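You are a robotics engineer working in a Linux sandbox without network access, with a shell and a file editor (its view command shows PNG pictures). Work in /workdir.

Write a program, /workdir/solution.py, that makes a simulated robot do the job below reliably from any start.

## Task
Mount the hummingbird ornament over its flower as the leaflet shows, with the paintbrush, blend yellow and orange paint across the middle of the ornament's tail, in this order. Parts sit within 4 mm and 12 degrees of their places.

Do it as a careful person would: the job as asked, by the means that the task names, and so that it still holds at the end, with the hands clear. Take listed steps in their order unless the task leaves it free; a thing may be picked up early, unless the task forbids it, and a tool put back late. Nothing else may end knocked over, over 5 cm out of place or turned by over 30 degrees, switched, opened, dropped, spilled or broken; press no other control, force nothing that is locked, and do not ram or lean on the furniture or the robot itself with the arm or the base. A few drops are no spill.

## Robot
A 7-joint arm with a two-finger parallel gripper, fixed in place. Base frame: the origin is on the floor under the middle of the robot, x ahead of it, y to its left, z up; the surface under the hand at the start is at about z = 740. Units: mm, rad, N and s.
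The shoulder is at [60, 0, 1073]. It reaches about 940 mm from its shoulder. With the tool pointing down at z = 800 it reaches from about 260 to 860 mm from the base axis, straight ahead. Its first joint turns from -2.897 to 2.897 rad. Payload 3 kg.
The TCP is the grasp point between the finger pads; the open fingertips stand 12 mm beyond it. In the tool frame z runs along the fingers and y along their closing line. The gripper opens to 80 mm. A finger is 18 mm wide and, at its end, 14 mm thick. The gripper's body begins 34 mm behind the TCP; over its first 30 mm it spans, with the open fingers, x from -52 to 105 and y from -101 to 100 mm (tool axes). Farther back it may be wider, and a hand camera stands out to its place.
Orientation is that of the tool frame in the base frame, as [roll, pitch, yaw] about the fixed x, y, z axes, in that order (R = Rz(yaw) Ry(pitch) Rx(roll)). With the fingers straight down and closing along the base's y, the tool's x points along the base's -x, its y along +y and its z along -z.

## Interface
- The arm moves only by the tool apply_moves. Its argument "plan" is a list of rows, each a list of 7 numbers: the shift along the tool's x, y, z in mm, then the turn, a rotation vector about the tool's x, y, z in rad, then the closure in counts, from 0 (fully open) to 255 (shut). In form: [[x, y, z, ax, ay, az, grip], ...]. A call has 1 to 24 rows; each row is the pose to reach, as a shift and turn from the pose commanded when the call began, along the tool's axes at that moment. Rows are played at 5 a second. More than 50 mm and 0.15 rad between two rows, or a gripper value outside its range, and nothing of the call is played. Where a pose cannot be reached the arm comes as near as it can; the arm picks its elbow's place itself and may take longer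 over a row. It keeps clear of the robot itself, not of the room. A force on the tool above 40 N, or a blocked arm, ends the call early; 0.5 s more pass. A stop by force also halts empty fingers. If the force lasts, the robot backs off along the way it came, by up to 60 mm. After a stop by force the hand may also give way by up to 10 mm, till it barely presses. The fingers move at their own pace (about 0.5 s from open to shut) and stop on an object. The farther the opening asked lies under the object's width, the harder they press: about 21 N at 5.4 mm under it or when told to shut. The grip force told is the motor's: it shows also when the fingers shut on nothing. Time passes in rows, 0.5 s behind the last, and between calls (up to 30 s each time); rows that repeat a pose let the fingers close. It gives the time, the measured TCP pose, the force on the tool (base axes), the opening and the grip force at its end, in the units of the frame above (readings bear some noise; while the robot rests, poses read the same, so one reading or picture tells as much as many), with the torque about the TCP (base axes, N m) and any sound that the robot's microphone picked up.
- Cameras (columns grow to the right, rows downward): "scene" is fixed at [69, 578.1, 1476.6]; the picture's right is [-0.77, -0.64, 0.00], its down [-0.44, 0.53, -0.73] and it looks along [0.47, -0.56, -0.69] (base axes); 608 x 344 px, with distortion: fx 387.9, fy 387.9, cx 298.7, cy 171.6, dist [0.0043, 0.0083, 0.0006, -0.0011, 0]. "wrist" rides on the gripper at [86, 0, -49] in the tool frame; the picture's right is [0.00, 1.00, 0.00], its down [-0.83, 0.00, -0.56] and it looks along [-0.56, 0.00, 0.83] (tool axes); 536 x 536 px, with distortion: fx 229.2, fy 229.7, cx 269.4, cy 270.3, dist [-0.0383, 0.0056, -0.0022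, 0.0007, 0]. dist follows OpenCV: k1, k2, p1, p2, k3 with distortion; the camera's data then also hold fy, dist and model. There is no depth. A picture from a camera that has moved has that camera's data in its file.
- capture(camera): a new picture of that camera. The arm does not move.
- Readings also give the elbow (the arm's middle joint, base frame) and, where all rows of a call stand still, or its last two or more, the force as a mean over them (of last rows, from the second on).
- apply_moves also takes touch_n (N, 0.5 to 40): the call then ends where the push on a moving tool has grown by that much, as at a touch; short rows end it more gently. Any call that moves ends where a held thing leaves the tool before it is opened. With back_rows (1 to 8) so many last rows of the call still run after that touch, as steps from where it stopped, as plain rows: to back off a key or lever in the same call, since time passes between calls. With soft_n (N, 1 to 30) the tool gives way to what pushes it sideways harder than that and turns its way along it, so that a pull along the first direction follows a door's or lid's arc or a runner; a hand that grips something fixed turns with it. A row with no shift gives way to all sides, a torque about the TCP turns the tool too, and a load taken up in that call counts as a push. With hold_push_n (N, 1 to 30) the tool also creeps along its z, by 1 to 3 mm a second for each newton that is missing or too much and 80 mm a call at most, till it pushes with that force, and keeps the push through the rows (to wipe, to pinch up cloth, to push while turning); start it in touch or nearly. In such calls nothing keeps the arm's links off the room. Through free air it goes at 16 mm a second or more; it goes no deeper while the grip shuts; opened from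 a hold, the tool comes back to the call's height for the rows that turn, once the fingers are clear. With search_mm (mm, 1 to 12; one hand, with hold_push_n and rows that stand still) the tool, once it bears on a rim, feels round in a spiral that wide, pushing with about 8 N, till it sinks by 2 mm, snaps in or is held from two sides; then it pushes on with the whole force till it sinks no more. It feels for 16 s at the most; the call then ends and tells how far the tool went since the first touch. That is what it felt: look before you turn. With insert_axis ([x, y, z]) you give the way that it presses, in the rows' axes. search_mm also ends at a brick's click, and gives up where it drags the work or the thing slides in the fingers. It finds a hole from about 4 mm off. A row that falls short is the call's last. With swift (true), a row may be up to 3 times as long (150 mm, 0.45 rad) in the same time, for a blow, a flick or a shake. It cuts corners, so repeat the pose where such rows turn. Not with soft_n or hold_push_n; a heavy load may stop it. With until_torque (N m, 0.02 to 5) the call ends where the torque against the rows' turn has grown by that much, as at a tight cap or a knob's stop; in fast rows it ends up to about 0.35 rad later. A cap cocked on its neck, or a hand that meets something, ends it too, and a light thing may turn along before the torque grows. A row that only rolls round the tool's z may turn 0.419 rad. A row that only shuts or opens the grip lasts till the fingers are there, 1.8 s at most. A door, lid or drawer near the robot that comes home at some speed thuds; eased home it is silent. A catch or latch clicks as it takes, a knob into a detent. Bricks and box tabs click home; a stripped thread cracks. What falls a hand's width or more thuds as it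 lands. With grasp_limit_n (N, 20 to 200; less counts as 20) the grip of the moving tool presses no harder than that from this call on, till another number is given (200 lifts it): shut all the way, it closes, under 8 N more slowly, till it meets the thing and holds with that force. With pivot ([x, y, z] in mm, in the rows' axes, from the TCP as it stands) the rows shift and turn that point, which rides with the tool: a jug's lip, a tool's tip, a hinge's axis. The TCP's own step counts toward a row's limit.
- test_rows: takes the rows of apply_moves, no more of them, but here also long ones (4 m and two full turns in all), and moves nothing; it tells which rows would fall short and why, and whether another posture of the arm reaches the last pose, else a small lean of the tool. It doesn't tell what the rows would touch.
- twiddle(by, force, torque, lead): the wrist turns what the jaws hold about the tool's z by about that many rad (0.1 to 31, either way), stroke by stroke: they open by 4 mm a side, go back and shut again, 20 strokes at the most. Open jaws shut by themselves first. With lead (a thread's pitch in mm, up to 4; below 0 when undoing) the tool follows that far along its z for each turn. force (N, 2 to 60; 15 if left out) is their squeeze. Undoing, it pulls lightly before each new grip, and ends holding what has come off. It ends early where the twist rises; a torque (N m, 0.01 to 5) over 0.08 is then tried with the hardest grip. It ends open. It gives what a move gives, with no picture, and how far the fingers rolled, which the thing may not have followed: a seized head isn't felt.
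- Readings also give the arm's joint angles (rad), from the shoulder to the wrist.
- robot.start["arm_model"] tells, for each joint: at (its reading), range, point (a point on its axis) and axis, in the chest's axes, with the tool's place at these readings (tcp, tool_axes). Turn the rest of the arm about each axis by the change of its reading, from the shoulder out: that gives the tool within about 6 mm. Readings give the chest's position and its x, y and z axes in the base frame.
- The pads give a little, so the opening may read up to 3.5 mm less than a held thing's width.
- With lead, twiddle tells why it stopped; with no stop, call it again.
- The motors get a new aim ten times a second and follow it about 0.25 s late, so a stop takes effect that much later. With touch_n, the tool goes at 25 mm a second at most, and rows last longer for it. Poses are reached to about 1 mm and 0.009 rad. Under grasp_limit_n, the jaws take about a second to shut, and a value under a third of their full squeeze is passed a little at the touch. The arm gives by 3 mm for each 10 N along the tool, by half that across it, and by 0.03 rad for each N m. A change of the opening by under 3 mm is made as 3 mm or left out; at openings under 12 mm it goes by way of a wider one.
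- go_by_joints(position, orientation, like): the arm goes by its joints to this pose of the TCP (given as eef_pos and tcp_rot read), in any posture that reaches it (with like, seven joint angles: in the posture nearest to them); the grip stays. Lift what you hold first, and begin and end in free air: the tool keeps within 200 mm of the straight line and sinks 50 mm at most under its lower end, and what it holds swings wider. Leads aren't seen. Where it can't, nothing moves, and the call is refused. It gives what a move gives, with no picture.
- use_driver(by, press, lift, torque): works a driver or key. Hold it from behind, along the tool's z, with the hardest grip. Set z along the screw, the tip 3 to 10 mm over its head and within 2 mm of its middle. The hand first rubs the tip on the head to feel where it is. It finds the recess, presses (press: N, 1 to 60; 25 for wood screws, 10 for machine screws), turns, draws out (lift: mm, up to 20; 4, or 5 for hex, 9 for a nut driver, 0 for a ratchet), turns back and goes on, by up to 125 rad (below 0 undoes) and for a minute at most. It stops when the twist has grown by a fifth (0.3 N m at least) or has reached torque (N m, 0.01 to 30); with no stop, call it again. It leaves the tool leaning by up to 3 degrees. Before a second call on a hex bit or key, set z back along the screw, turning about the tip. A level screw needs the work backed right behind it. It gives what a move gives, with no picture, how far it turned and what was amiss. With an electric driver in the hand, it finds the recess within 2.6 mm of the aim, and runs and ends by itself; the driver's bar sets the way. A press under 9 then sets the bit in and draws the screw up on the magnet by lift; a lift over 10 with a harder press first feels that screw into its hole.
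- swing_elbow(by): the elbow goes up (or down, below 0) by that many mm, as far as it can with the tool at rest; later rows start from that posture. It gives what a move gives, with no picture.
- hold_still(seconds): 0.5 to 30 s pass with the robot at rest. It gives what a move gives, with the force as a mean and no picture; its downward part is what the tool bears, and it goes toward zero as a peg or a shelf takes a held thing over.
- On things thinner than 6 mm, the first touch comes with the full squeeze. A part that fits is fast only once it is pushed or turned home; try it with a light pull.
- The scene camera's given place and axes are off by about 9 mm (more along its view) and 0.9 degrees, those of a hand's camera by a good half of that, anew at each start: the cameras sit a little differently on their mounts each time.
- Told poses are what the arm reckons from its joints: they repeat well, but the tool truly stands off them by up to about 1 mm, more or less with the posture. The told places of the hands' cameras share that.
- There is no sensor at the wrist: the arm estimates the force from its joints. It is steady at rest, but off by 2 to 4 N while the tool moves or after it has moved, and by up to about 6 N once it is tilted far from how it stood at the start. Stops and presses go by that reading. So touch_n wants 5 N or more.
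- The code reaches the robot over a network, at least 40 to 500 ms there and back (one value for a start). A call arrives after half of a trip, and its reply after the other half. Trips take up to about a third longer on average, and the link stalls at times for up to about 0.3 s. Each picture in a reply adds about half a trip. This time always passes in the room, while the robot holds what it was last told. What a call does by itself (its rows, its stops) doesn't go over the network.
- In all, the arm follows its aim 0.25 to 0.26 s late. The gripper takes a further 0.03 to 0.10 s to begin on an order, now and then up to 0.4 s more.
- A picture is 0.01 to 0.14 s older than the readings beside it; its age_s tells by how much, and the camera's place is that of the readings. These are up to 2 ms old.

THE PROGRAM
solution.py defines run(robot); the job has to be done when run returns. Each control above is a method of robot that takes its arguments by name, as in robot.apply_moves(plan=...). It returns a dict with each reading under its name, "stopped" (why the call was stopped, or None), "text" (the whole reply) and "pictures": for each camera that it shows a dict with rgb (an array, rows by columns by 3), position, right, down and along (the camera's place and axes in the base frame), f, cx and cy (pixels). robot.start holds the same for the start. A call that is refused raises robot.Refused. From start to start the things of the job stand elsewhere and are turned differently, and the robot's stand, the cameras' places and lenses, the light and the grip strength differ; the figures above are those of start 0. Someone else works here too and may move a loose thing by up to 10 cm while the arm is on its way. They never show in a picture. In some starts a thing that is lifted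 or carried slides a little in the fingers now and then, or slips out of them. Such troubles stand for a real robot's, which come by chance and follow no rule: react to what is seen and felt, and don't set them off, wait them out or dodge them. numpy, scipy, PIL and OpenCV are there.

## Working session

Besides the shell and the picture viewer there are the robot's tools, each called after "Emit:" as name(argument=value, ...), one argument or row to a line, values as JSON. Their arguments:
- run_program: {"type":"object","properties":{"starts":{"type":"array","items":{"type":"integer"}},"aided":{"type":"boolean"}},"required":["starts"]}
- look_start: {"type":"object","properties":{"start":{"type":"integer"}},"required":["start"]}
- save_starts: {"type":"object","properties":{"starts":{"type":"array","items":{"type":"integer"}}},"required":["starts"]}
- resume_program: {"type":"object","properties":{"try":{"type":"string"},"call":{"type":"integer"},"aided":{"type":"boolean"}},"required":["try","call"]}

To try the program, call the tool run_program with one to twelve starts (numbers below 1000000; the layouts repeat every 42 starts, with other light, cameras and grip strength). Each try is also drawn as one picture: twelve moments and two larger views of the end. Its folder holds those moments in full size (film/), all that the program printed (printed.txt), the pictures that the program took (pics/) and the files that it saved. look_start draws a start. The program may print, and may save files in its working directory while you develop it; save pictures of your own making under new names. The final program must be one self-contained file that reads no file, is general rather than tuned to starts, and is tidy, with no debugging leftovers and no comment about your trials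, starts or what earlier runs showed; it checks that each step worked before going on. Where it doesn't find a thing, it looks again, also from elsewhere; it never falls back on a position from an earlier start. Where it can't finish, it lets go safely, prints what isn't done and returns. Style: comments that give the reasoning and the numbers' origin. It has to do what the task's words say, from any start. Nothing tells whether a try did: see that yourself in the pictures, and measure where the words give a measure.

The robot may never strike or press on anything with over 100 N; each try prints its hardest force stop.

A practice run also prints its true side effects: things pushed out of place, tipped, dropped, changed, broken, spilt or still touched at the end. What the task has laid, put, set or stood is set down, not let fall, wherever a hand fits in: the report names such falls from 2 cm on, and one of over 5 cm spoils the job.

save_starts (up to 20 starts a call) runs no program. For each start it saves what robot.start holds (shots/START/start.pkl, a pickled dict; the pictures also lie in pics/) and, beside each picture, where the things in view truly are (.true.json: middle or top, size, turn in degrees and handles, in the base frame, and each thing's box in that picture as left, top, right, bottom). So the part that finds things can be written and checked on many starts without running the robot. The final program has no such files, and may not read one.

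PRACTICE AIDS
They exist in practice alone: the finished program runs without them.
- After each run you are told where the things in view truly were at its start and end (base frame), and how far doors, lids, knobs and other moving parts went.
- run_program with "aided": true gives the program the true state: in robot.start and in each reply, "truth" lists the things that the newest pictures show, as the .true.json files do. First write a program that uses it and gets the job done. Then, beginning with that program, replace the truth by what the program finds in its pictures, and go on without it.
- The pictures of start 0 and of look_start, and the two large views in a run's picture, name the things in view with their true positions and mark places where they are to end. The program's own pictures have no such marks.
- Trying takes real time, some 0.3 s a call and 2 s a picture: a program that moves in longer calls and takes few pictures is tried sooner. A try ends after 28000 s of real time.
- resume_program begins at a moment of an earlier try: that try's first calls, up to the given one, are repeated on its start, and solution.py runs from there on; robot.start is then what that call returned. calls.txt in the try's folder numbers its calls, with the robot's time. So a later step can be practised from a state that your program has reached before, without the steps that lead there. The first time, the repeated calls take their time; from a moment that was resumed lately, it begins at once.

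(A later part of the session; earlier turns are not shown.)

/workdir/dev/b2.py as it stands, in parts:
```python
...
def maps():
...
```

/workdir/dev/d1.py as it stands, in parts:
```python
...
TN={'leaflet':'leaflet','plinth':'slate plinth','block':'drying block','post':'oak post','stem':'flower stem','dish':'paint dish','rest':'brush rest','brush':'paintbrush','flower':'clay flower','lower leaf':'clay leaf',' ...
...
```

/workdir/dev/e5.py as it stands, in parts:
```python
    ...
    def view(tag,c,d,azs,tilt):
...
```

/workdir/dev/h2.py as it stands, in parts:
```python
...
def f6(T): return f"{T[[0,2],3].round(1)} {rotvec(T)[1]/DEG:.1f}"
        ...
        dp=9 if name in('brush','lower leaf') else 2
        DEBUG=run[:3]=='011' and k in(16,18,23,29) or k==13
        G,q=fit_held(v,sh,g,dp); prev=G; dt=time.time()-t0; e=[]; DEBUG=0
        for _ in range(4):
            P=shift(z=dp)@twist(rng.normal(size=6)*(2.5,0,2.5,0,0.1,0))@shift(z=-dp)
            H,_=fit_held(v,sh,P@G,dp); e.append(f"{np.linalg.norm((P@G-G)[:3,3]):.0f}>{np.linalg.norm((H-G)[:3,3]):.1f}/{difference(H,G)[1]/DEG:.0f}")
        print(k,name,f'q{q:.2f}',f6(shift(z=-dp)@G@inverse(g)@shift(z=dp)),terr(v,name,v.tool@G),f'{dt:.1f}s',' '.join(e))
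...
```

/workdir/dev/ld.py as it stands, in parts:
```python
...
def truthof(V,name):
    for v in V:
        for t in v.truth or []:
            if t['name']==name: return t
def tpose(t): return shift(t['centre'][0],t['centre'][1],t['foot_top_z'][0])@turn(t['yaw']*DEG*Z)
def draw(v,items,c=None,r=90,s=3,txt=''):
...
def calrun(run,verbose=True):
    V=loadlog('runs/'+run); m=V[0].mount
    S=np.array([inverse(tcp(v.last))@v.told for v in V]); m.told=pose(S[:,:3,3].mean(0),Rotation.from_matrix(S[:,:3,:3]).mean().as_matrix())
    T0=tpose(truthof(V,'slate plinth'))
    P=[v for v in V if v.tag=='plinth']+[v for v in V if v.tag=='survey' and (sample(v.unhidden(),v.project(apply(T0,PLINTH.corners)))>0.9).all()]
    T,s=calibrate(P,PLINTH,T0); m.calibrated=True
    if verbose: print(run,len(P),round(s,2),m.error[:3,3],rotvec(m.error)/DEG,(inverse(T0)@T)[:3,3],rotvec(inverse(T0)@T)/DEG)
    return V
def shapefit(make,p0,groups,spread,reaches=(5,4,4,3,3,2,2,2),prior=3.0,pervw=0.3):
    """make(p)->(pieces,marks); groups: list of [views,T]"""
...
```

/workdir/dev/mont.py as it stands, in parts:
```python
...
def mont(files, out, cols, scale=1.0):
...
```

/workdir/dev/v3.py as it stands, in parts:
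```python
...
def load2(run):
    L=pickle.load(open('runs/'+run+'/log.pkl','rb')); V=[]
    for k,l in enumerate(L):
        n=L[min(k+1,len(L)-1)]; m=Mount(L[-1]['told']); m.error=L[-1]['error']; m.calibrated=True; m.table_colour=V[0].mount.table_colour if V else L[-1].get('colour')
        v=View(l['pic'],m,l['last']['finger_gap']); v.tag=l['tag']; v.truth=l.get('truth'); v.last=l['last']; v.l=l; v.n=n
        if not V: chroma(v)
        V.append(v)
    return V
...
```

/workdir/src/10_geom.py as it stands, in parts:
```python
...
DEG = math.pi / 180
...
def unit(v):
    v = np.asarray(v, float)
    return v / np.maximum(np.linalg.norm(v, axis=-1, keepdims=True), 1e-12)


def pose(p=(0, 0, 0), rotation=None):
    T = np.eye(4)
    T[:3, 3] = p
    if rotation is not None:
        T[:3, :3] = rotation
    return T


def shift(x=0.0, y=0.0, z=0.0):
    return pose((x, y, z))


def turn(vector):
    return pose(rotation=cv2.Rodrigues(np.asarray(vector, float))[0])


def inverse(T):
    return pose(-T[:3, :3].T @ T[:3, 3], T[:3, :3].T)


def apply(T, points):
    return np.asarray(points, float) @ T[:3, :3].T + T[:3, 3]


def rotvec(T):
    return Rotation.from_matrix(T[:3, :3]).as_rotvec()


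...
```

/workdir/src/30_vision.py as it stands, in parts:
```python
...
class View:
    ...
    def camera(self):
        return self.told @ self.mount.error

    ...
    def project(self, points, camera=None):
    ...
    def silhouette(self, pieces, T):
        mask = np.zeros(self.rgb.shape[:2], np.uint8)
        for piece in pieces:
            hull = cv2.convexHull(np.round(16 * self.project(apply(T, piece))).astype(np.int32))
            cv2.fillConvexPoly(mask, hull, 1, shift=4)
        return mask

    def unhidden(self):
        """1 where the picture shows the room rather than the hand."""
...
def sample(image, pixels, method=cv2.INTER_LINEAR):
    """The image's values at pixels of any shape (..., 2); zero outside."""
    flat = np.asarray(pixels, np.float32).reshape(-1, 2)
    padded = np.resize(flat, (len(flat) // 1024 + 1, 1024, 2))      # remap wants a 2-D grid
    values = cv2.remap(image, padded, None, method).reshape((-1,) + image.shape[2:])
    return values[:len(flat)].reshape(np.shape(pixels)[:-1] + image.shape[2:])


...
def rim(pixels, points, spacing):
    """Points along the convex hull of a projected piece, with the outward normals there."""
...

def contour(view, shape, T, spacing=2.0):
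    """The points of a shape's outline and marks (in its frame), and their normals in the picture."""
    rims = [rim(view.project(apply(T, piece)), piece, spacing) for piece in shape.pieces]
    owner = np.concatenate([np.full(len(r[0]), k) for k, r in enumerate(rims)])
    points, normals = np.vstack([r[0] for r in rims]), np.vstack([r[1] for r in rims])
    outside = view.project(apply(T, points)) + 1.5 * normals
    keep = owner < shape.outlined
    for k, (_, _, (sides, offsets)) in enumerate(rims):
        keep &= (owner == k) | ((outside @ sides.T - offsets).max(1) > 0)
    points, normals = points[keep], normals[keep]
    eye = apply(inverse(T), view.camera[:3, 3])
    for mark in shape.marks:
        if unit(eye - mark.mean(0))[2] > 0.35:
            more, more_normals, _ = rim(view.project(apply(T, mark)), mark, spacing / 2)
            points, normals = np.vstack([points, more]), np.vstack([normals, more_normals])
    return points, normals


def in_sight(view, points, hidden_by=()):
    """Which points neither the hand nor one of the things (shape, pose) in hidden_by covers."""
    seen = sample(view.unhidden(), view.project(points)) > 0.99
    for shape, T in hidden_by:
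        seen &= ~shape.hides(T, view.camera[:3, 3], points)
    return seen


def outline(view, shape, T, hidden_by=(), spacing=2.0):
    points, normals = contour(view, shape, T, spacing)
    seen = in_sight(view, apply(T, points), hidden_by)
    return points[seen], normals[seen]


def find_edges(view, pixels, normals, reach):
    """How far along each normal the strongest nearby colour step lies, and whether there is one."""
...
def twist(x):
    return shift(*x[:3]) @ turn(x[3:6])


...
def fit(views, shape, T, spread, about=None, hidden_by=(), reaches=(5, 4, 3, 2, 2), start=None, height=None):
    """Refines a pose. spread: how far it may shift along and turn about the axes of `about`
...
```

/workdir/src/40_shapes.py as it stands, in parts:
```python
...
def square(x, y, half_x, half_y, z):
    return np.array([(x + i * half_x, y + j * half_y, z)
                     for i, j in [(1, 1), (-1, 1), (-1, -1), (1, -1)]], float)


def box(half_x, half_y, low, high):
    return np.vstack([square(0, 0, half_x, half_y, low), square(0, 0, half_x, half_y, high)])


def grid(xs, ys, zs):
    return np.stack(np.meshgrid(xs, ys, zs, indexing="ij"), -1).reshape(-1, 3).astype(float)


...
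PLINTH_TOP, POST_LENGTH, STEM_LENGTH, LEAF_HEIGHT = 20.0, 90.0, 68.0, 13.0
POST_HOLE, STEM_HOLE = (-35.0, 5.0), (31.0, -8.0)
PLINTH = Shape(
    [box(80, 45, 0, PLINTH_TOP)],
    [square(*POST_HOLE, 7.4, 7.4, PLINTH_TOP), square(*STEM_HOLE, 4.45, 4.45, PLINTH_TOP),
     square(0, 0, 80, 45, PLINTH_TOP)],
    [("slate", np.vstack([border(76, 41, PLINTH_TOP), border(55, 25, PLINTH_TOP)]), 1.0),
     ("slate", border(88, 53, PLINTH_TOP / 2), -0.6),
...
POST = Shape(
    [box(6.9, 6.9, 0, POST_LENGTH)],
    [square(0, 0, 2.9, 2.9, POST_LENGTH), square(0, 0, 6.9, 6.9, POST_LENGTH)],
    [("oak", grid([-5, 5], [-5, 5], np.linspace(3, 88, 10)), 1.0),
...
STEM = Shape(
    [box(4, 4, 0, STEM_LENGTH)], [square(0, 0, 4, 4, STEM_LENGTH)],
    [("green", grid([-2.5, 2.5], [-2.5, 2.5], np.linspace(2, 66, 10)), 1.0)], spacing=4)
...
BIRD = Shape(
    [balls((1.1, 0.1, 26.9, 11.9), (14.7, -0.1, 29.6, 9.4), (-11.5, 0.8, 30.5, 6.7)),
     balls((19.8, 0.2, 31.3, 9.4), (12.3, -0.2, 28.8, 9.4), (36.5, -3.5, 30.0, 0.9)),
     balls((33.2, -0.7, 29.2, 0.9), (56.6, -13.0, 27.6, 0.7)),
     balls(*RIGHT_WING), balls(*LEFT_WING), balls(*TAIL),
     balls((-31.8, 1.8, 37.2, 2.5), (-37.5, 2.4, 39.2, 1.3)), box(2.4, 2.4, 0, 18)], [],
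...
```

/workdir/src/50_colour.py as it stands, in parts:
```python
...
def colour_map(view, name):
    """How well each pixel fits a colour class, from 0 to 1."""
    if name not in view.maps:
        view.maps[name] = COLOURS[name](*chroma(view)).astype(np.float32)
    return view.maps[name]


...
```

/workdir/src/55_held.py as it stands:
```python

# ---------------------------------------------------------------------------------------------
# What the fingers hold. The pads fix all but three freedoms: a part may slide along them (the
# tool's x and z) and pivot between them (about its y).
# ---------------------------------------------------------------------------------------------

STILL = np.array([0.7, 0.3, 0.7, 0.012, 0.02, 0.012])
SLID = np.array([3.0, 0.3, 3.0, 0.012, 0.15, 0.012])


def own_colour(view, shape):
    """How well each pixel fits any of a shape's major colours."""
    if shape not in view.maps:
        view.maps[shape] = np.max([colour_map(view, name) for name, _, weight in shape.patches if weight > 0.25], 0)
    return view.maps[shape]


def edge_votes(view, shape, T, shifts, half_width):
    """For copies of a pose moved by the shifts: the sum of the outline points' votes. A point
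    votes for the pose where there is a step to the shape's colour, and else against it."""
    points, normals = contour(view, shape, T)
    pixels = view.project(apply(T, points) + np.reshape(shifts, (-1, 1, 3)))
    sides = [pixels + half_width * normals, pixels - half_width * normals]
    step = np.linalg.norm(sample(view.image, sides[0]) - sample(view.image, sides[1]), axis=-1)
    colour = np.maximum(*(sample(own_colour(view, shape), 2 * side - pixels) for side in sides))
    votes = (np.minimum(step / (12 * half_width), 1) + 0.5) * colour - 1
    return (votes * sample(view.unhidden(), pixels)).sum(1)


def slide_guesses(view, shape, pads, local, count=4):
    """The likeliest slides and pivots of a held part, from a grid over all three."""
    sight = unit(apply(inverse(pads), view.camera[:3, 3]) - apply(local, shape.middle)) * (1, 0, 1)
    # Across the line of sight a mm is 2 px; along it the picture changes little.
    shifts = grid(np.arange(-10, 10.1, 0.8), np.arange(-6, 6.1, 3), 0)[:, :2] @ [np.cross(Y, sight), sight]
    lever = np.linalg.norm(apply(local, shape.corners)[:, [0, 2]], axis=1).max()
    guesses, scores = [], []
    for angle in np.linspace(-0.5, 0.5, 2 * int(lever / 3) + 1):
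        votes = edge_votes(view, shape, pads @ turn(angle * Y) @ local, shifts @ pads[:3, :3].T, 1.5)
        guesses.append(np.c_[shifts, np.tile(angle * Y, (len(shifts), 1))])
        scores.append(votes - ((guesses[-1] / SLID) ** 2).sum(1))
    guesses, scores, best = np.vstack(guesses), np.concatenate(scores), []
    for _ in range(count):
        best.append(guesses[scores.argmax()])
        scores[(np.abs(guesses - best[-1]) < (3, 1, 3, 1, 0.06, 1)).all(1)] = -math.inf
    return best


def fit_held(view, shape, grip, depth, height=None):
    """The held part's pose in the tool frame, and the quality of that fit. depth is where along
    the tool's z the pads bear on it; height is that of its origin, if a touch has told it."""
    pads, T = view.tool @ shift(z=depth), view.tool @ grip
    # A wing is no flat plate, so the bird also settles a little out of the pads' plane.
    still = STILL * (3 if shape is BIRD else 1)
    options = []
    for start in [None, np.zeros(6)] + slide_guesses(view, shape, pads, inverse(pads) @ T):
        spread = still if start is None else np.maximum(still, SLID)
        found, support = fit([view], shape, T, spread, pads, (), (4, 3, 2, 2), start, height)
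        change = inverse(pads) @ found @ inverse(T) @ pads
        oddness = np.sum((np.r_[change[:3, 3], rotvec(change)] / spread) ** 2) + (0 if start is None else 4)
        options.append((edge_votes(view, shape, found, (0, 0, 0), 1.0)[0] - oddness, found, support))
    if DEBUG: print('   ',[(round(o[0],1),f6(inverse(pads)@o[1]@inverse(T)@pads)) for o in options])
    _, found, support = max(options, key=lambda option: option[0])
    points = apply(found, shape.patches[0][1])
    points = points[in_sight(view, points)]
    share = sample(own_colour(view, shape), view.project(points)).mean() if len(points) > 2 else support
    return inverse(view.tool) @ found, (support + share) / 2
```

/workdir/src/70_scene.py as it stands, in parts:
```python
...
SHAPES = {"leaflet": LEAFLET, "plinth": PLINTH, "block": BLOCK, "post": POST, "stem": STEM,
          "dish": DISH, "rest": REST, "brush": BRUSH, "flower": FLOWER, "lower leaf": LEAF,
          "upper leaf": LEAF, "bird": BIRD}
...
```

```bash
cd /workdir && cat > dev/b5.py <<'E'
__name__='x'
exec(open('/workdir/dev/v3.py').read()); exec(open('/workdir/dev/d1.py').read())
runs=[load2('011_start0'),load2('010_start13')]+[calrun(r,False) for r in('009_start3','009_start13','009_start24')]
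for name,h,L in (('post',6.9,90),('stem',4,68)):
    groups=[]
    for V in runs:
        t=truthof(V,TN[name]); T=tpose(t)
        vs=[v for v in V if np.linalg.norm(v.camera[:3,3]-T[:3,3]-L*Z)<215 and in_sight(v,apply(T,SHAPES[name].corners)).all() and any(u['name']==t['name'] and u['centre']==t['centre'] for u in v.truth)]
        print(name,len(vs),end='; ')
        if len(vs)>1: groups.append([vs,T])
    def make(p):
        return [np.vstack([box(p[0],p[0],14,p[1]-p[2]),square(0,0,p[0]-p[2],p[0]-p[2],p[1])])],[square(0,0,p[3],p[3],p[4])]+([square(0,0,p[5],p[5],p[1])] if name=='post' else [])
    p,sh,Ts,VT=shapefit(make,[h,L,0.5,h-0.3,L-0.3,2.9],groups,(1,1,1e-3,1e-3,1e-3,0.02),reaches=(4,3,3,2,2,2,2),prior=1.0); print(p)
    VT.sort(key=lambda e:np.linalg.norm(e[0].camera[:3,3]-e[1][:3,3]))
    globals()['im'+name]=[draw(v,[(sh,T)][:k],c=v.project(apply(T,(0,0,L-6))),r=30,s=6.5) for v,T in VT[:2] for k in (0,1)]
mont(impost+imstem,'dev/a.png',4,1)
E
python3 dev/b5.py
```

```text
post 3; post 3; post 2; post 2; post 4; resid 0.28 0.85 p [6.8, 91.1, 0.3, 6.7, 91.1, 2.7]
[ 6.83 91.12  0.29  6.69 91.11  2.74]
stem 8; stem 7; stem 3; stem 2; stem 2; resid 0.28 0.91 p [3.8, 69.1, -0.1, 3.7, 69.2, 2.9]
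[ 3.79 69.07 -0.06  3.72 69.23  2.9 ]
```

View /workdir/dev/a.png

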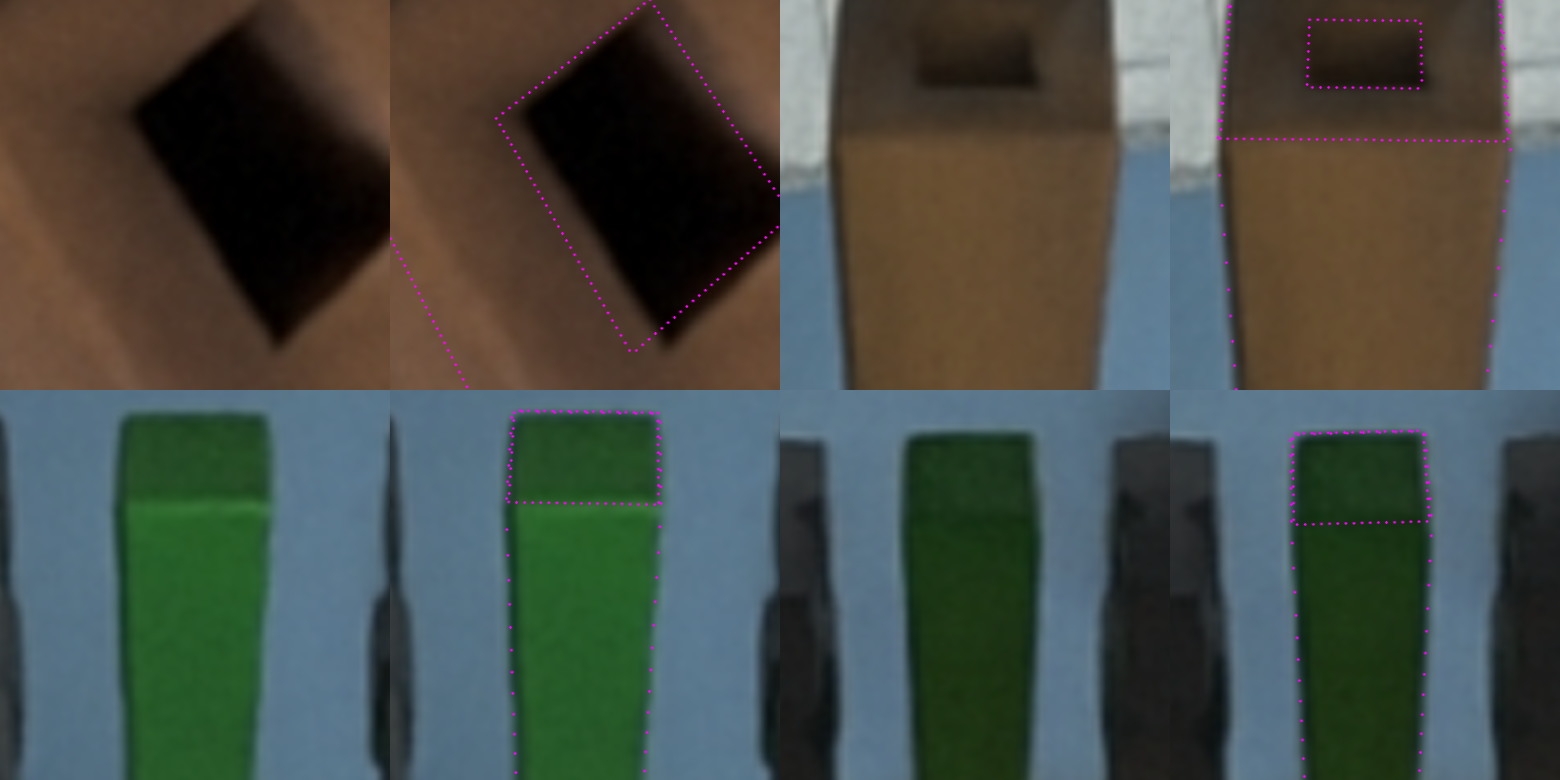

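```bash
cd /workdir && cat > dev/b6.py <<'E'
__name__='x'
exec(open('/workdir/dev/v3.py').read()); exec(open('/workdir/dev/d1.py').read())
def make(p):
    hx,hy,H,c,mx,ax,ay,ah,bx,by,bh,cb=p
    return [np.vstack([square(0,0,hx-cb,hy-cb,0),box(hx,hy,cb+0.01,H-c-0.01),square(0,0,hx-c,hy-c,H)])],[square(ax,ay,ah,ah,H),square(bx,by,bh,bh,H),square(0,0,hx-mx,hy-mx,H-mx)]
P0=np.array([80,45,20,0.5,0.2,-35,5,7.4,31,-8,4.45,0.3]); NP=len(P0)
for run in ('009_start3','009_start13','009_start24','010_start13','011_start0'):
    V=calrun(run,False); m=V[0].mount; E0=m.error.copy(); t=truthof(V,'slate plinth'); T0=tpose(t)
    P=[v for v in V if v.tag in('plinth','survey') and in_sight(v,apply(T0,PLINTH.corners)).mean()>0.7 and np.linalg.norm(v.camera[:3,3]-T0[:3,3])<560]
    T0,_=fit(P,PLINTH,T0,(2,2,0,0,0,0.03))
    sp=np.r_[np.full(NP,0.7),5,5,5,DEG,DEG,DEG,5,5,1.5,1e-5,1e-5,0.1,np.tile([0.3]*3+[0.08*DEG]*3,len(P))]; x=np.zeros(len(sp))
    def geo(x):
        pc,mk=make(P0+x[:NP]); return pc+mk
    def cam(x,k): return P[k].told@E0@twist(x[NP:])@twist(x[NP+12+6*k:])
    for reach in (3,3,2,2,2,2):
        H=np.diag(sp**-2.); g=-x/sp**2; base=geo(x); D=[geo(x+1e-3*np.eye(len(x))[j]) for j in range(NP)]; T=T0@twist(x[NP+6:]); R=[]
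        MS=[np.concatenate([b[:,:,None]]+[((d[k]-b)/1e-3)[:,:,None] for d in D],2) for k,b in enumerate(base)]
        for k,v in enumerate(P):
            C=cam(x,k); rims=[rim(v.project(apply(T,mm[:,:,0]),C),mm.reshape(len(mm),-1),2 if j in(0,3) else 1) for j,mm in enumerate(MS)]
            # top-face mark only where it is not the silhouette
            s,f=rims[0][2]; inner=((v.project(apply(T,rims[3][0].reshape(-1,3,NP+1)[:,:,0]),C)+2.5*rims[3][1])@s.T-f).max(1)<0
            rims[3]=(rims[3][0][inner],rims[3][1][inner])
            M=np.vstack([r[0] for r in rims]).reshape(-1,3,NP+1); N=np.vstack([r[1] for r in rims]); px=v.project(apply(T,M[:,:,0]),C)
            off,ok=find_edges(v,px,N,reach); ok&=sample(v.unhidden(),px)>0.99; M,N,px,off=M[ok],N[ok],px[ok],off[ok]
            J=np.zeros((len(M),len(x)))
            for j in list(range(NP+12))+list(range(NP+12+6*k,NP+18+6*k)):
                y=x.copy(); y[j]+=1e-4
                J[:,j]=((v.project(apply(T0@twist(y[NP+6:]),M[:,:,0]+(1e-4*M[:,:,1+j] if j<NP else 0)),cam(y,k))-px)*N).sum(1)/1e-4
            w=1/(1+(off/0.5)**2); H+=(J.T*w)@J; g+=(J.T*w)@off; R.append(off)
        x+=np.linalg.solve(H,g)
    print(run,len(P),'res',np.median(abs(np.concatenate(R))).round(2),P0+x[:NP],'\n    dcam',x[NP:NP+3],x[NP+3:NP+6]/DEG,'z',x[NP+8].round(2),'E0',E0[:3,3],'sd',np.sqrt(np.diag(np.linalg.inv(H)))[[0,2,NP,NP+1,NP+2,NP+8]])
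E
python3 dev/b6.py
```

```text
009_start3 11 res 0.18 [ 79.81  44.73  19.22  -0.27  -0.77 -35.16   5.09   7.48  31.03  -7.95   4.37   1.15] 
    dcam [-0.18 -0.53  0.45] [-0.14  0.09 -0.08] z 0.33 E0 [ 6.31 -1.16  7.55] sd [0.1  0.5  0.2  0.29 0.66 0.79]
009_start13 11 res 0.17 [ 79.56  44.92  19.15  -0.2   -0.1  -35.03   4.93   7.51  31.05  -8.14   4.43   1.28] 
    dcam [ 0.52 -0.09  0.52] [-0.05 -0.12  0.1 ] z 0.59 E0 [ 1.62 -1.57  5.38] sd [0.14 0.5  0.2  0.3  0.57 0.72]
009_start24 8 res 0.16 [ 79.84  44.41  19.96  -0.54  -0.85 -35.44   4.92   7.38  31.02  -8.01   4.3    0.53] 
    dcam [-0.44  0.21 -1.6 ] [-0.06  0.07  0.15] z 0.86 E0 [-0.35 -1.17 -1.17] sd [0.18 0.52 0.23 0.4  0.77 0.87]
010_start13 11 res 0.17 [ 79.54  44.98  19.48  -0.04   0.35 -35.     5.     7.49  30.93  -7.97   4.39   0.94] 
    dcam [-0.49 -0.05  0.51] [-0.05  0.09  0.06] z 0.55 E0 [ 2.23 -1.45  5.49] sd [0.11 0.5  0.23 0.36 0.8  0.9 ]
011_start0 11 res 0.18 [ 79.5   44.45  19.52  -0.31  -0.75 -34.97   4.92   7.34  31.04  -7.98   4.49   0.79] 
    dcam [-0.42 -0.94  0.17] [-0.18  0.12  0.07] z 0.07 E0 [ 0.78  3.2  -3.36] sd [0.14 0.53 0.25 0.35 0.7  0.83]
```

```bash
cd /workdir && cat > dev/lin.py <<'E'
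GAM=float(sys.argv[1])
_fe=find_edges
def find_edges(view,pixels,normals,reach):
    off,ok=_fe(view,pixels,normals,reach)
    if 'lin' not in view.maps: view.maps['lin']=cv2.GaussianBlur((view.rgb.astype(np.float32)/255)**GAM,(0,0),0.6)
    steps=np.arange(-1.5,1.51,0.25); lines=(pixels+off[:,None]*normals)[:,None]+steps[:,None]*normals[:,None]; across=(normals[:,::-1]*(1,-1))[:,None]
    pr=sum(sample(view.maps['lin'],lines+k*across,cv2.INTER_CUBIC) for k in(-0.8,0,0.8))
    sl=np.linalg.norm(pr[:,4:]-pr[:,:-4],axis=2); b=2+sl[:,2:-2].argmax(1); r=np.arange(len(b)); l,t,rt=(sl[r,b+k] for k in(-2,0,2))
    return off+steps[2:-2][b]+0.5*np.clip(0.5*(l-rt)/np.minimum(l-2*t+rt,-1e-9),-1,1),ok
E
for f in b5 b6; do sed "2a exec(open('/workdir/dev/lin.py').read())" dev/$f.py > dev/${f}l.py; done; python3 dev/b5l.py 2.2; python3 dev/b6l.py 2.2 | cut -c1-130
```

```text
post 3; post 3; post 2; post 2; post 3; resid 0.26 0.86 p [6.9, 91.2, 0.3, 6.8, 91.1, 3.0]
[ 6.9  91.15  0.31  6.78 91.11  2.97]
stem 8; stem 7; stem 3; stem 2; stem 2; resid 0.26 0.87 p [3.9, 69.1, 0.0, 3.8, 69.2, 2.9]
[ 3.87 69.12  0.04  3.79 69.22  2.9 ]
009_start3 11 res 0.19 [ 79.83  44.73  19.15  -0.33  -0.44 -35.15   5.04   7.75  31.04  -7.97   4.66   1.18] 
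    dcam [-0.19 -0.52  0.64] [-0.11  0.08 -0.07] z 0.15 E0 [ 6.3  -1.23  7.54] sd [0.1  0.5  0.2  0.29 0.66 0.79]
009_start13 11 res 0.16 [ 79.58  44.95  19.23  -0.22   0.04 -35.03   4.92   7.76  31.07  -8.13   4.68   1.18] 
    dcam [0.58 0.03 0.39] [-0.02 -0.15  0.12] z 0.52 E0 [ 1.57 -1.66  5.39] sd [0.14 0.5  0.2  0.3  0.57 0.72]
009_start24 8 res 0.16 [ 79.83  44.33  20.14  -0.61  -0.8  -35.45   4.95   7.72  31.01  -7.96   4.7    0.32] 
    dcam [-0.49  0.24 -1.66] [-0.06  0.09  0.16] z 0.74 E0 [-0.33 -1.07 -1.17] sd [0.18 0.52 0.23 0.4  0.78 0.87]
010_start13 11 res 0.17 [ 79.53  45.01  19.58  -0.16   0.53 -34.98   4.99   7.73  30.97  -7.98   4.67   0.82] 
    dcam [-0.58  0.05  0.38] [-0.04  0.1   0.06] z 0.45 E0 [ 2.31 -1.53  5.54] sd [0.11 0.5  0.23 0.36 0.8  0.9 ]
011_start0 11 res 0.17 [ 79.47  44.44  19.65  -0.32  -0.72 -34.98   4.94   7.61  31.04  -7.94   4.73   0.65] 
    dcam [-0.54 -0.94  0.15] [-0.18  0.15  0.07] z -0.0 E0 [ 0.86  3.23 -3.39] sd [0.14 0.53 0.25 0.35 0.7  0.83]
```

```bash
cd /workdir && python3 - <<'E'
p='src/40_shapes.py'; s=open(p).read()
s=s.replace("[box(80, 45, 0, PLINTH_TOP)]","[box(79.7, 44.7, 0, PLINTH_TOP)]").replace("square(0, 0, 80, 45, PLINTH_TOP)","square(0, 0, 79.7, 44.7, PLINTH_TOP)")
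s=s.replace("square(*POST_HOLE, 7.4, 7.4, PLINTH_TOP), square(*STEM_HOLE, 4.45, 4.45, PLINTH_TOP)","square(*POST_HOLE, 7.45, 7.45, PLINTH_TOP), square(*STEM_HOLE, 4.4, 4.4, PLINTH_TOP)")
s=s.replace("[box(6.9, 6.9, 0, POST_LENGTH)]","[box(6.85, 6.85, 0, POST_LENGTH)]").replace("[square(0, 0, 2.9, 2.9, POST_LENGTH), square(0, 0, 6.9, 6.9, POST_LENGTH)]","[square(0, 0, 2.8, 2.8, POST_LENGTH), square(0, 0, 6.75, 6.75, POST_LENGTH)]")
s=s.replace("[box(4, 4, 0, STEM_LENGTH)], [square(0, 0, 4, 4, STEM_LENGTH)]","[box(3.85, 3.85, 0, STEM_LENGTH)], [square(0, 0, 3.8, 3.8, STEM_LENGTH)]")
open(p,'w').write(s)
p='src/55_held.py'; s=open(p).read()
s=s.replace("""    return (votes * sample(view.unhidden(), pixels)).sum(1)
""","""    seen = sample(view.unhidden(), pixels)
    return (votes * seen).sum(1) / (seen.sum(1) + 5)
""").replace("the sum of the outline points' votes.","the mean of the outline points' votes.")
s=s.replace("scores.append(votes - (","scores.append(VOTERS * votes - (").replace("options.append((edge_votes(","options.append((VOTERS * edge_votes(")
s=s.replace("SLID = np.array([3.0, 0.3, 3.0, 0.012, 0.15, 0.012])","SLID = np.array([2.5, 0.3, 2.5, 0.012, 0.15, 0.012])\nVOTERS = 130        # about as many outline points as a held part shows")
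open(p,'w').write(s)
E
sed -i "s/or k==13/or k==7/" dev/h2.py; python3 dev/h2.py 011_start0 013_start0 010_start13 | sed 's/np.float..//g' | cut -c1-260
```

```text
    [((21.5), '[-0.2  0.3] 0.7'), ((22.2), '[-1.6  0.9] 1.6'), ((28.4), '[-1.3  0.7] 6.2'), ((9.0), '[0.  4.8] 3.6'), ((27.0), '[-0.4  6.5] 11.2'), ((22.8), '[-0.3  0.3] 2.3')]
16 post q0.93 [-1.3  0.7] 6.2 d[ 0.6  1.2 -0.5] tilt 6.3:0 0.3s 8>8.9/5 1>9.0/6 2>3.3/1 8>0.5/1
17 post q0.92 [0.5 0.1] -5.0 d[-2.2  0.8 -0.6] tilt 0.5:1 0.3s 5>0.4/0 10>0.6/0 11>0.0/0 0>0.0/0
    [((13.1), '[ 0. -0.] 0.0'), ((8.9), '[ 0.1 -0. ] 0.0'), ((9.0), '[ 0. -0.] 0.1'), ((8.9), '[ 0.2 -0.1] -0.0'), ((9.0), '[ 0. -0.] 0.1'), ((8.8), '[ 0.1 -0.1] 0.0')]
18 post q0.93 [ 0. -0.] 0.0 d[-2.   1.1 -0.8] tilt 0.5:1 0.3s 7>0.2/0 7>0.2/0 3>0.2/0 11>0.3/0
22 stem q0.93 [0.2 0.7] -1.6 d[-0.9  2.3 -1.1] tilt 1.6:4 0.2s 4>3.7/2 9>0.4/0 5>1.4/1 8>0.9/1
    [((39.6), '[0.  0.1] -0.2'), ((35.8), '[-0.1  0.2] -0.2'), ((35.8), '[-0.   0.2] -0.2'), ((29.8), '[-2.9 -2.3] 4.4'), ((35.8), '[-0.1  0.2] -0.2'), ((35.8), '[-0.   0.2] -0.2')]
23 stem q0.93 [0.  0.1] -0.2 d[-0.3  2.1 -0.7] tilt 0.5:5 0.2s 6>0.7/0 6>0.9/0 4>2.6/2 7>0.5/0
24 stem q0.91 [0.1 0. ] 0.3 d[ 0.   2.1 -1.2] tilt 0.4:6 0.2s 19>4.0/2 6>1.2/6 3>0.5/0 3>0.7/0
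28 lower leaf q0.99 [-0.1 -0.4] -0.2 d[-0.7 -0.   1. ] tilt 0.2:0 0.2s 2>1.3/0 3>1.1/0 6>0.8/0 2>0.2/0
    [((9.8), '[0.4 0.2] 0.1'), ((10.4), '[ 1.2 -0.2] 1.6'), ((39.8), '[-0.3  2.2] 10.2'), ((39.1), '[-0.2  2.1] 10.4'), ((40.2), '[-0.3  2.2] 10.1'), ((15.7), '[1.2 2.6] 21.7')]
29 lower leaf q0.91 [-0.3  2.2] 10.1 d[ 0.1 -0.4 -0.7] tilt 10.1:8 0.2s 2>1.1/0 4>1.7/0 3>3.2/5 5>0.3/0
30 lower leaf q0.92 [-0.1  0. ] 0.2 d[ 0.3 -0.8 -1. ] tilt 9.3:11 0.1s 3>1.6/2 5>1.9/1 4>0.6/0 1>0.0/0
31 lower leaf q0.92 [-0.1  0.1] 0.0 d[ 0.2 -0.9 -0.5] tilt 8.6:10 0.2s 2>1.1/0 3>0.7/0 3>2.4/1 3>1.4/0
37 flower q0.89 [-0.1 -0.1] -0.3 d[0.6 1.  1.1] tilt 0.2:0 0.3s 5>0.1/0 5>0.1/0 2>0.2/1 4>0.1/1
38 flower q0.91 [ 0.1 -0. ] -0.1 d[-0.3  1.9  0.6] tilt 2.1:2 0.3s 2>0.1/0 7>0.1/0 6>0.4/0 2>0.1/0
39 flower q0.90 [ 0. -0.] 0.1 d[-0.4  2.   0.9] tilt 2.0:2 0.3s 4>0.0/0 5>0.2/0 2>0.1/1 3>0.2/0
40 flower q0.92 [ 0.1 -0. ] 0.0 d[-0.2  1.5  1.2] tilt 2.0:2 0.3s 5>0.0/0 6>0.1/0 3>0.1/0 5>0.1/0
45 bird q0.92 [-0.2 -0.2] -1.0 d[0.7 0.2 0.6] tilt 52.0:51 0.4s 10>2.3/4 3>1.6/1 3>1.0/3 6>0.7/2
46 bird q0.90 [-0.2  0.4] 0.0 d[ 0.5  0.7 -0.6] tilt 1.0:1 0.4s 2>2.3/1 12>0.3/1 1>1.2/3 2>1.2/0
47 bird q0.91 [-0.   0.2] -0.2 d[ 0.1  0.9 -0.3] tilt 0.6:1 0.4s 2>1.3/2 2>1.9/1 8>1.7/2 1>1.6/5
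    [((23.9), '[ 0.1 -0.6] -0.3'), ((20.4), '[ 0.1 -1.1] -0.7'), ((29.3), '[0.4 6.4] 5.1'), ((20.3), '[ 0.1 -1.1] -0.7'), ((25.9), '[0.2 4.5] 3.6'), ((20.3), '[ 0.1 -1.1] -0.7')]
7 brush q0.83 [0.4 6.4] 5.1 d[-0.7  0.4 -6.6] tilt 6.4:2 0.5s 7>0.2/0 4>7.1/6 0>7.0/6 4>7.1/6
8 brush q0.83 [-0.  -0.2] -0.3 d[-0.1  5.4 -4. ] tilt 47.6:53 0.5s 5>2.2/2 2>2.9/0 3>3.6/10 2>2.1/1
13 brush q0.82 [-0.4 -0.4] -0.1 d[ 0.1  5.5 -3.9] tilt 47.2:52 0.5s 3>3.1/5 4>0.2/0 1>0.0/0 1>0.1/0
15 brush q0.93 [ 0.4 -0. ] 0.7 d[-1.4  5.6 -4. ] tilt 47.4:52 0.4s 5>4.4/4 2>2.9/2 3>4.4/4 5>3.1/2
20 brush q0.90 [-0.1  0.1] 0.1 d[-2.1  5.2 -4.3] tilt 48.7:54 0.5s 3>3.3/3 5>7.3/6 4>4.0/3 7>7.4/5
27 brush q0.88 [0.7 4.4] 7.0 d[-3.1  8.8 -8.4] tilt 42.0:51 0.5s 6>0.2/0 3>0.4/1 2>2.6/2 1>0.3/0
16 post q0.96 [-0.3 -0.6] 0.8 d[ 1.2 -0.2  0.2] tilt 0.8:0 0.4s 5>4.5/4 8>1.4/1 0>0.4/0 2>1.3/1
17 post q0.95 [ 0.1 -0.1] -0.2 d[0.5 0.  0.3] tilt 1.0:2 0.5s 1>0.1/0 5>0.3/0 10>0.1/0 1>0.1/0
18 post q0.93 [ 0.2 -0. ] -0.0 d[ 0.  -0.   0.9] tilt 0.6:1 0.4s 5>0.1/0 16>0.2/0 2>0.1/0 4>0.1/0
22 stem q1.00 [ 0.3 -0. ] -0.5 d[ 0.4 -0.6 -0.1] tilt 0.6:0 0.2s 8>0.7/1 6>1.3/1 2>0.6/1 11>1.2/1
23 stem q1.00 [-0.2 -0.3] 0.4 d[ 0.4 -0.8  0.9] tilt 0.8:1 0.2s 7>0.5/0 6>0.1/0 12>0.3/0 7>2.7/2
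24 stem q0.99 [-0.  0.] 0.2 d[ 0.5 -0.1  0.4] tilt 0.1:0 0.2s 4>0.4/0 9>0.4/0 6>0.1/0 4>0.7/0
```

```bash
cd /workdir && python3 - <<'E'
p='src/30_vision.py'; s=open(p).read()
old=s[s.index("def contour(view"):s.index("def in_sight")]
new='''def contour(view, pieces, T, spacing=2.0):
    """Points of the pieces' joint silhouette (in their frame), its normals in the picture, and
    the number of each point's piece."""
    rims = [rim(view.project(apply(T, piece)), piece, spacing) for piece in pieces]
    owner = np.concatenate([np.full(len(r[0]), k) for k, r in enumerate(rims)])
    points, normals = np.vstack([r[0] for r in rims]), np.vstack([r[1] for r in rims])
    outside = view.project(apply(T, points)) + 1.5 * normals
    keep = np.ones(len(points), bool)
    for k, (_, _, (sides, offsets)) in enumerate(rims):
        keep &= (owner == k) | ((outside @ sides.T - offsets).max(1) > 0)
    return points[keep], normals[keep], owner[keep]


'''
s=s.replace(old,new)
s=s.replace('''    points, normals = contour(view, shape, T, spacing)
''','''    """The points of silhouette and marks that are in sight, and their normals in the picture."""
    points, normals, owner = contour(view, shape.pieces, T, spacing)
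    points, normals = points[owner < shape.outlined], normals[owner < shape.outlined]
    eye = apply(inverse(T), view.camera[:3, 3])
    for mark in shape.marks:
        if unit(eye - mark.mean(0))[2] > 0.35:
            more, more_normals, _ = rim(view.project(apply(T, mark)), mark, spacing / 2)
            points, normals = np.vstack([points, more]), np.vstack([normals, more_normals])
''')
open(p,'w').write(s)
open('src/55_held.py','w').write('''

# ---------------------------------------------------------------------------------------------
# What the fingers hold. The pads fix all but three freedoms: a part may slide along them (the
# tool's x and z) and pivot between them (about its y).
# ---------------------------------------------------------------------------------------------

STILL = np.array([0.7, 0.3, 0.7, 0.012, 0.02, 0.012])
SLID = np.array([2.5, 0.3, 2.5, 0.012, 0.15, 0.012])


class HeldPart:
    """Finds the held part's pose in one picture. depth is where along the tool's z the pads bear
    on it, and behind lists the things (shape, pose) whose colours must not be taken for its own."""

    def __init__(self, view, shape, depth, behind):
        self.view, self.shape, self.pads = view, shape, view.tool @ shift(z=depth)
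        self.own = np.max([colour_map(view, name) for name, _, weight in shape.patches if weight > 0.25], 0)
        self.only_own = self.own * view.unhidden()
        for other, T in behind:
            if other is not PLINTH and apply(inverse(view.camera @ shift(z=20)) @ T, other.corners)[:, 2].min() > 0:
                self.only_own[cv2.dilate(view.silhouette(other.pieces, T), np.ones((5, 5), np.uint8)) > 0] = 0

    def misses(self, T, shifts):
        """For copies of a pose moved by the shifts: how much of the silhouette is not borne out.

        It wants a step in the picture, with the part's colour on its inside only. The three
        freedoms move it up and down the picture, so its level stretches count most."""
        view = self.view
        points, normals, _ = contour(view, self.shape.pieces, T)
        pixels = view.project(apply(T, points) + np.reshape(shifts, (-1, 1, 3)))
        step = sample(view.image, pixels + 1.5 * normals) - sample(view.image, pixels - 1.5 * normals)
        miss = 0.6 * np.maximum(0, 1 - np.linalg.norm(step, axis=-1) / 20) - 0.15
        if self.shape is not BIRD:
            miss += 1 - sample(self.own, pixels - 2.5 * normals) + 0.6 * sample(self.only_own, pixels + 2.5 * normals)
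        return (miss * sample(view.unhidden(), pixels)) @ (0.1 + normals[:, 1] ** 2)

    def guesses(self, T, count=4):
        """The likeliest slides and pivots, from a grid over all three."""
        local = inverse(self.pads) @ T
        sight = unit(apply(inverse(self.pads), self.view.camera[:3, 3] - apply(T, self.shape.middle)
                           + self.pads[:3, 3]) * (1, 0, 1))
        # Across the line of sight a mm is 2 px; along it the picture changes little.
        shifts = grid(np.arange(-10, 10.1, 0.8), np.arange(-6, 6.1, 3), 0)[:, :2] @ [np.cross(Y, sight), sight]
        lever = np.linalg.norm(apply(local, self.shape.corners)[:, [0, 2]], axis=1).max()
        angles = np.linspace(-0.5, 0.5, 2 * int(lever / 3) + 1)
        changes = np.vstack([np.c_[shifts, np.tile(angle * Y, (len(shifts), 1))] for angle in angles])
        costs = ((changes / SLID) ** 2).sum(1) + np.concatenate(
            [self.misses(self.pads @ turn(angle * Y) @ local, shifts @ self.pads[:3, :3].T) for angle in angles])
        best = []
        for _ in range(count):
            best.append(changes[costs.argmin()])
            costs[(np.abs(changes - best[-1]) < (3, 1, 3, 1, 0.06, 1)).all(1)] = math.inf
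        return best

    def fit(self, grip, height=None):
        """The part's pose in the tool frame and the fit's quality, given its last such pose.
        height is that of its origin, if a touch has told it."""
        view, shape, T = self.view, self.shape, self.view.tool @ grip
        # A wing is no flat plate, so the bird also settles a little out of the pads' plane.
        still = STILL * (3 if shape is BIRD else 1)
        options = []
        for start in [None, np.zeros(6)] + self.guesses(T):
            spread = still if start is None else np.maximum(still, SLID)
            found, support = fit([view], shape, T, spread, self.pads, (), (4, 3, 2, 2), start, height)
            change = inverse(self.pads) @ found @ inverse(T) @ self.pads
            oddness = np.sum((np.r_[change[:3, 3], rotvec(change)] / spread) ** 2) + (0 if start is None else 3)
            options.append((self.misses(found, (0, 0, 0))[0] + oddness, found, support))
        if DEBUG: print('   ',[(round(o[0],1),f6(inverse(self.pads)@o[1]@inverse(T)@self.pads)) for o in options])
        _, found, support = min(options, key=lambda option: option[0])
        points = apply(found, shape.patches[0][1])
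        points = points[in_sight(view, points)]
        share = sample(self.own, view.project(points)).mean() if len(points) > 2 else support
        return inverse(view.tool) @ found, (support + share) / 2
''')
p='dev/h2.py'; s=open(p).read()
s=s.replace("fit_held(v,sh,g,dp)","HeldPart(v,sh,dp,kn).fit(g)").replace("fit_held(v,sh,P@G,dp)","HeldPart(v,sh,dp,kn).fit(P@G)").replace("        dp=9","        kn=[(SHAPES[a],T) for a,T in v.l['poses'].items()]\n        dp=9").replace("(16,18,23,29)","(16,22,29)")
open(p,'w').write(s)
E
python3 dev/h2.py 011_start0 013_start0 010_start13 | sed 's/np.float..//g' | cut -c1-260
```

```text
    [((7.0), '[-0.2  0.3] 0.7'), ((8.2), '[-1.6  0.9] 1.6'), ((8.8), '[-0.8  0.6] 1.1'), ((7.6), '[-0.3  0.3] 2.3'), ((8.2), '[-1.6  0.9] 1.6'), ((7.6), '[-0.3  0.3] 2.3')]
16 post q0.90 [-0.2  0.3] 0.7 d[-1.2  0.6 -0.2] tilt 0.7:0 0.2s 8>6.6/5 1>0.7/1 2>2.0/2 8>6.8/7
17 post q0.93 [-0.1  0.1] 0.2 d[-1.8  0.8 -0.3] tilt 0.2:1 0.2s 5>0.6/1 10>0.4/3 11>0.2/0 0>0.1/0
18 post q0.94 [-0.  0.] 0.1 d[-1.7  1.1 -0.6] tilt 0.2:1 0.2s 7>0.1/0 7>5.2/5 3>0.4/1 11>0.6/1
    [((6.9), '[0.2 0.7] -1.3'), ((8.0), '[0.2 0.7] -1.6'), ((4.6), '[-1.6 -2.1] 2.3'), ((4.6), '[-1.4 -2.3] 2.1'), ((4.8), '[-1.8 -2. ] 2.4'), ((4.6), '[-1.6 -2.1] 2.3')]
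22 stem q0.93 [-1.4 -2.3] 2.1 d[-0.7  1.8  1.6] tilt 2.2:4 0.1s 4>3.5/2 9>0.6/0 5>1.3/1 8>0.8/1
23 stem q0.92 [-0.1  0. ] -0.0 d[-0.4  1.4  2. ] tilt 3.4:5 0.1s 6>0.4/0 5>4.4/4 4>0.5/6 6>2.7/4
24 stem q0.91 [-0.  0.] 0.4 d[0.  1.4 1.5] tilt 4.4:6 0.1s 19>3.5/3 6>2.3/2 3>1.7/2 3>0.4/0
28 lower leaf q0.99 [-0.1 -0.4] -0.2 d[-0.7 -0.   1. ] tilt 0.2:0 0.1s 2>1.3/0 3>1.1/0 6>0.8/0 2>0.2/0
    [((14.4), '[0.4 0.2] 0.1'), ((15.3), '[ 1.2 -0.2] 1.6'), ((1.3), '[-0.3  2.2] 10.2'), ((1.5), '[-0.2  2.1] 10.4'), ((1.2), '[-0.3  2.2] 10.1'), ((1.7), '[-0.  2.] 10.7')]
29 lower leaf q0.91 [-0.3  2.2] 10.1 d[ 0.1 -0.4 -0.7] tilt 10.1:8 0.1s 2>1.1/0 4>1.8/0 3>3.2/5 5>0.2/0
30 lower leaf q0.92 [-0.1  0. ] 0.2 d[ 0.3 -0.8 -1. ] tilt 9.3:11 0.1s 3>1.6/2 5>2.3/3 4>0.7/3 1>1.2/0
31 lower leaf q0.92 [-0.1  0.1] 0.0 d[ 0.2 -0.9 -0.5] tilt 8.6:10 0.1s 2>0.7/3 3>0.6/3 3>3.1/3 3>1.4/0
37 flower q0.89 [-0.1 -0.1] -0.3 d[0.6 1.  1.1] tilt 0.2:0 0.2s 5>0.1/1 5>0.3/1 2>0.2/1 4>0.1/1
38 flower q0.91 [ 0.1 -0. ] -0.1 d[-0.3  1.9  0.6] tilt 2.1:2 0.2s 2>0.1/1 7>0.1/1 6>0.2/1 2>0.1/1
39 flower q0.90 [ 0. -0.] 0.1 d[-0.4  2.   0.9] tilt 2.0:2 0.2s 4>0.1/1 5>0.1/1 2>0.1/1 3>0.1/1
40 flower q0.92 [ 0.1 -0. ] 0.0 d[-0.2  1.5  1.2] tilt 2.0:2 0.2s 5>0.0/0 6>0.2/0 3>0.0/0 5>0.1/0
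45 bird q0.92 [-0.2 -0.2] -1.0 d[0.7 0.2 0.6] tilt 52.0:51 0.3s 10>2.4/4 3>1.6/1 3>1.0/3 6>0.8/3
46 bird q0.90 [-0.2  0.4] 0.0 d[ 0.5  0.7 -0.6] tilt 1.0:1 0.3s 2>2.3/1 12>0.3/1 1>1.2/3 2>1.2/0
47 bird q0.91 [-0.   0.2] -0.2 d[ 0.1  0.9 -0.3] tilt 0.6:1 0.3s 2>1.3/2 2>1.9/1 8>1.3/1 1>1.6/5
    [((7.1), '[ 0.1 -0.6] -0.3'), ((8.3), '[ 0.1 -1.1] -0.7'), ((8.3), '[ 0.1 -1.1] -0.7'), ((6.0), '[-0.5  3.2] -1.8'), ((6.0), '[-0.5  3.1] -1.8'), ((9.6), '[-0.2 -0.4] -7.7')]
7 brush q0.65 [-0.5  3.2] -1.8 d[-0.1  1.3 -2.3] tilt 0.6:2 0.4s 7>4.2/1 4>2.0/1 0>0.1/0 4>0.8/1
8 brush q0.82 [-0.1  0. ] 0.5 d[-0.6  2.7 -0.8] tilt 53.7:53 0.5s 5>1.4/2 2>0.8/1 3>1.3/2 2>0.2/0
13 brush q0.80 [-0.4 -0. ] 0.4 d[-0.4  3.1 -1. ] tilt 52.9:52 0.5s 2>0.6/5 4>1.8/3 1>1.4/1 1>2.5/5
15 brush q0.86 [ 0.3 -0.2] -0.1 d[-0.6  3.1 -0.8] tilt 53.9:52 0.5s 5>0.4/1 3>0.1/0 3>0.6/3 5>0.4/1
20 brush q0.85 [-0.1 -0.1] -0.2 d[-1.2  2.4 -1. ] tilt 55.4:54 0.4s 3>0.6/2 5>3.2/2 4>0.4/3 7>3.1/2
27 brush q0.86 [-0.6  1.4] 2.3 d[-1.4  4.4 -1.3] tilt 53.3:51 0.4s 6>0.5/0 3>1.5/1 3>1.5/1 1>1.4/1
16 post q0.83 [0.7 4.3] -1.4 d[ 0.5 -0.1 -4.4] tilt 1.5:0 0.2s 6>2.7/1 8>2.1/2 0>2.4/1 2>2.2/0
17 post q0.95 [-1. -5.] 1.9 d[0.5 0.  0.3] tilt 1.0:2 0.3s 1>2.1/2 5>0.2/0 10>0.1/0 1>1.7/2
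18 post q0.94 [ 0.2 -0.1] -0.0 d[ 0.  -0.1  0.9] tilt 0.6:1 0.3s 5>0.1/0 16>0.2/0 2>0.1/0 4>0.1/0
22 stem q1.00 [ 0.3 -0. ] -0.5 d[ 0.4 -0.6 -0.1] tilt 0.6:0 0.2s 8>0.3/1 6>1.2/0 2>1.0/1 11>1.0/0
23 stem q1.00 [-0.2 -0.3] 0.4 d[ 0.4 -0.8  0.9] tilt 0.8:1 0.2s 7>0.5/0 6>0.1/0 12>0.3/0 7>2.7/2
24 stem q0.99 [-0.  0.] 0.2 d[ 0.5 -0.1  0.4] tilt 0.1:0 0.2s 4>0.4/0 9>0.4/0 6>0.1/0 4>0.7/0
```

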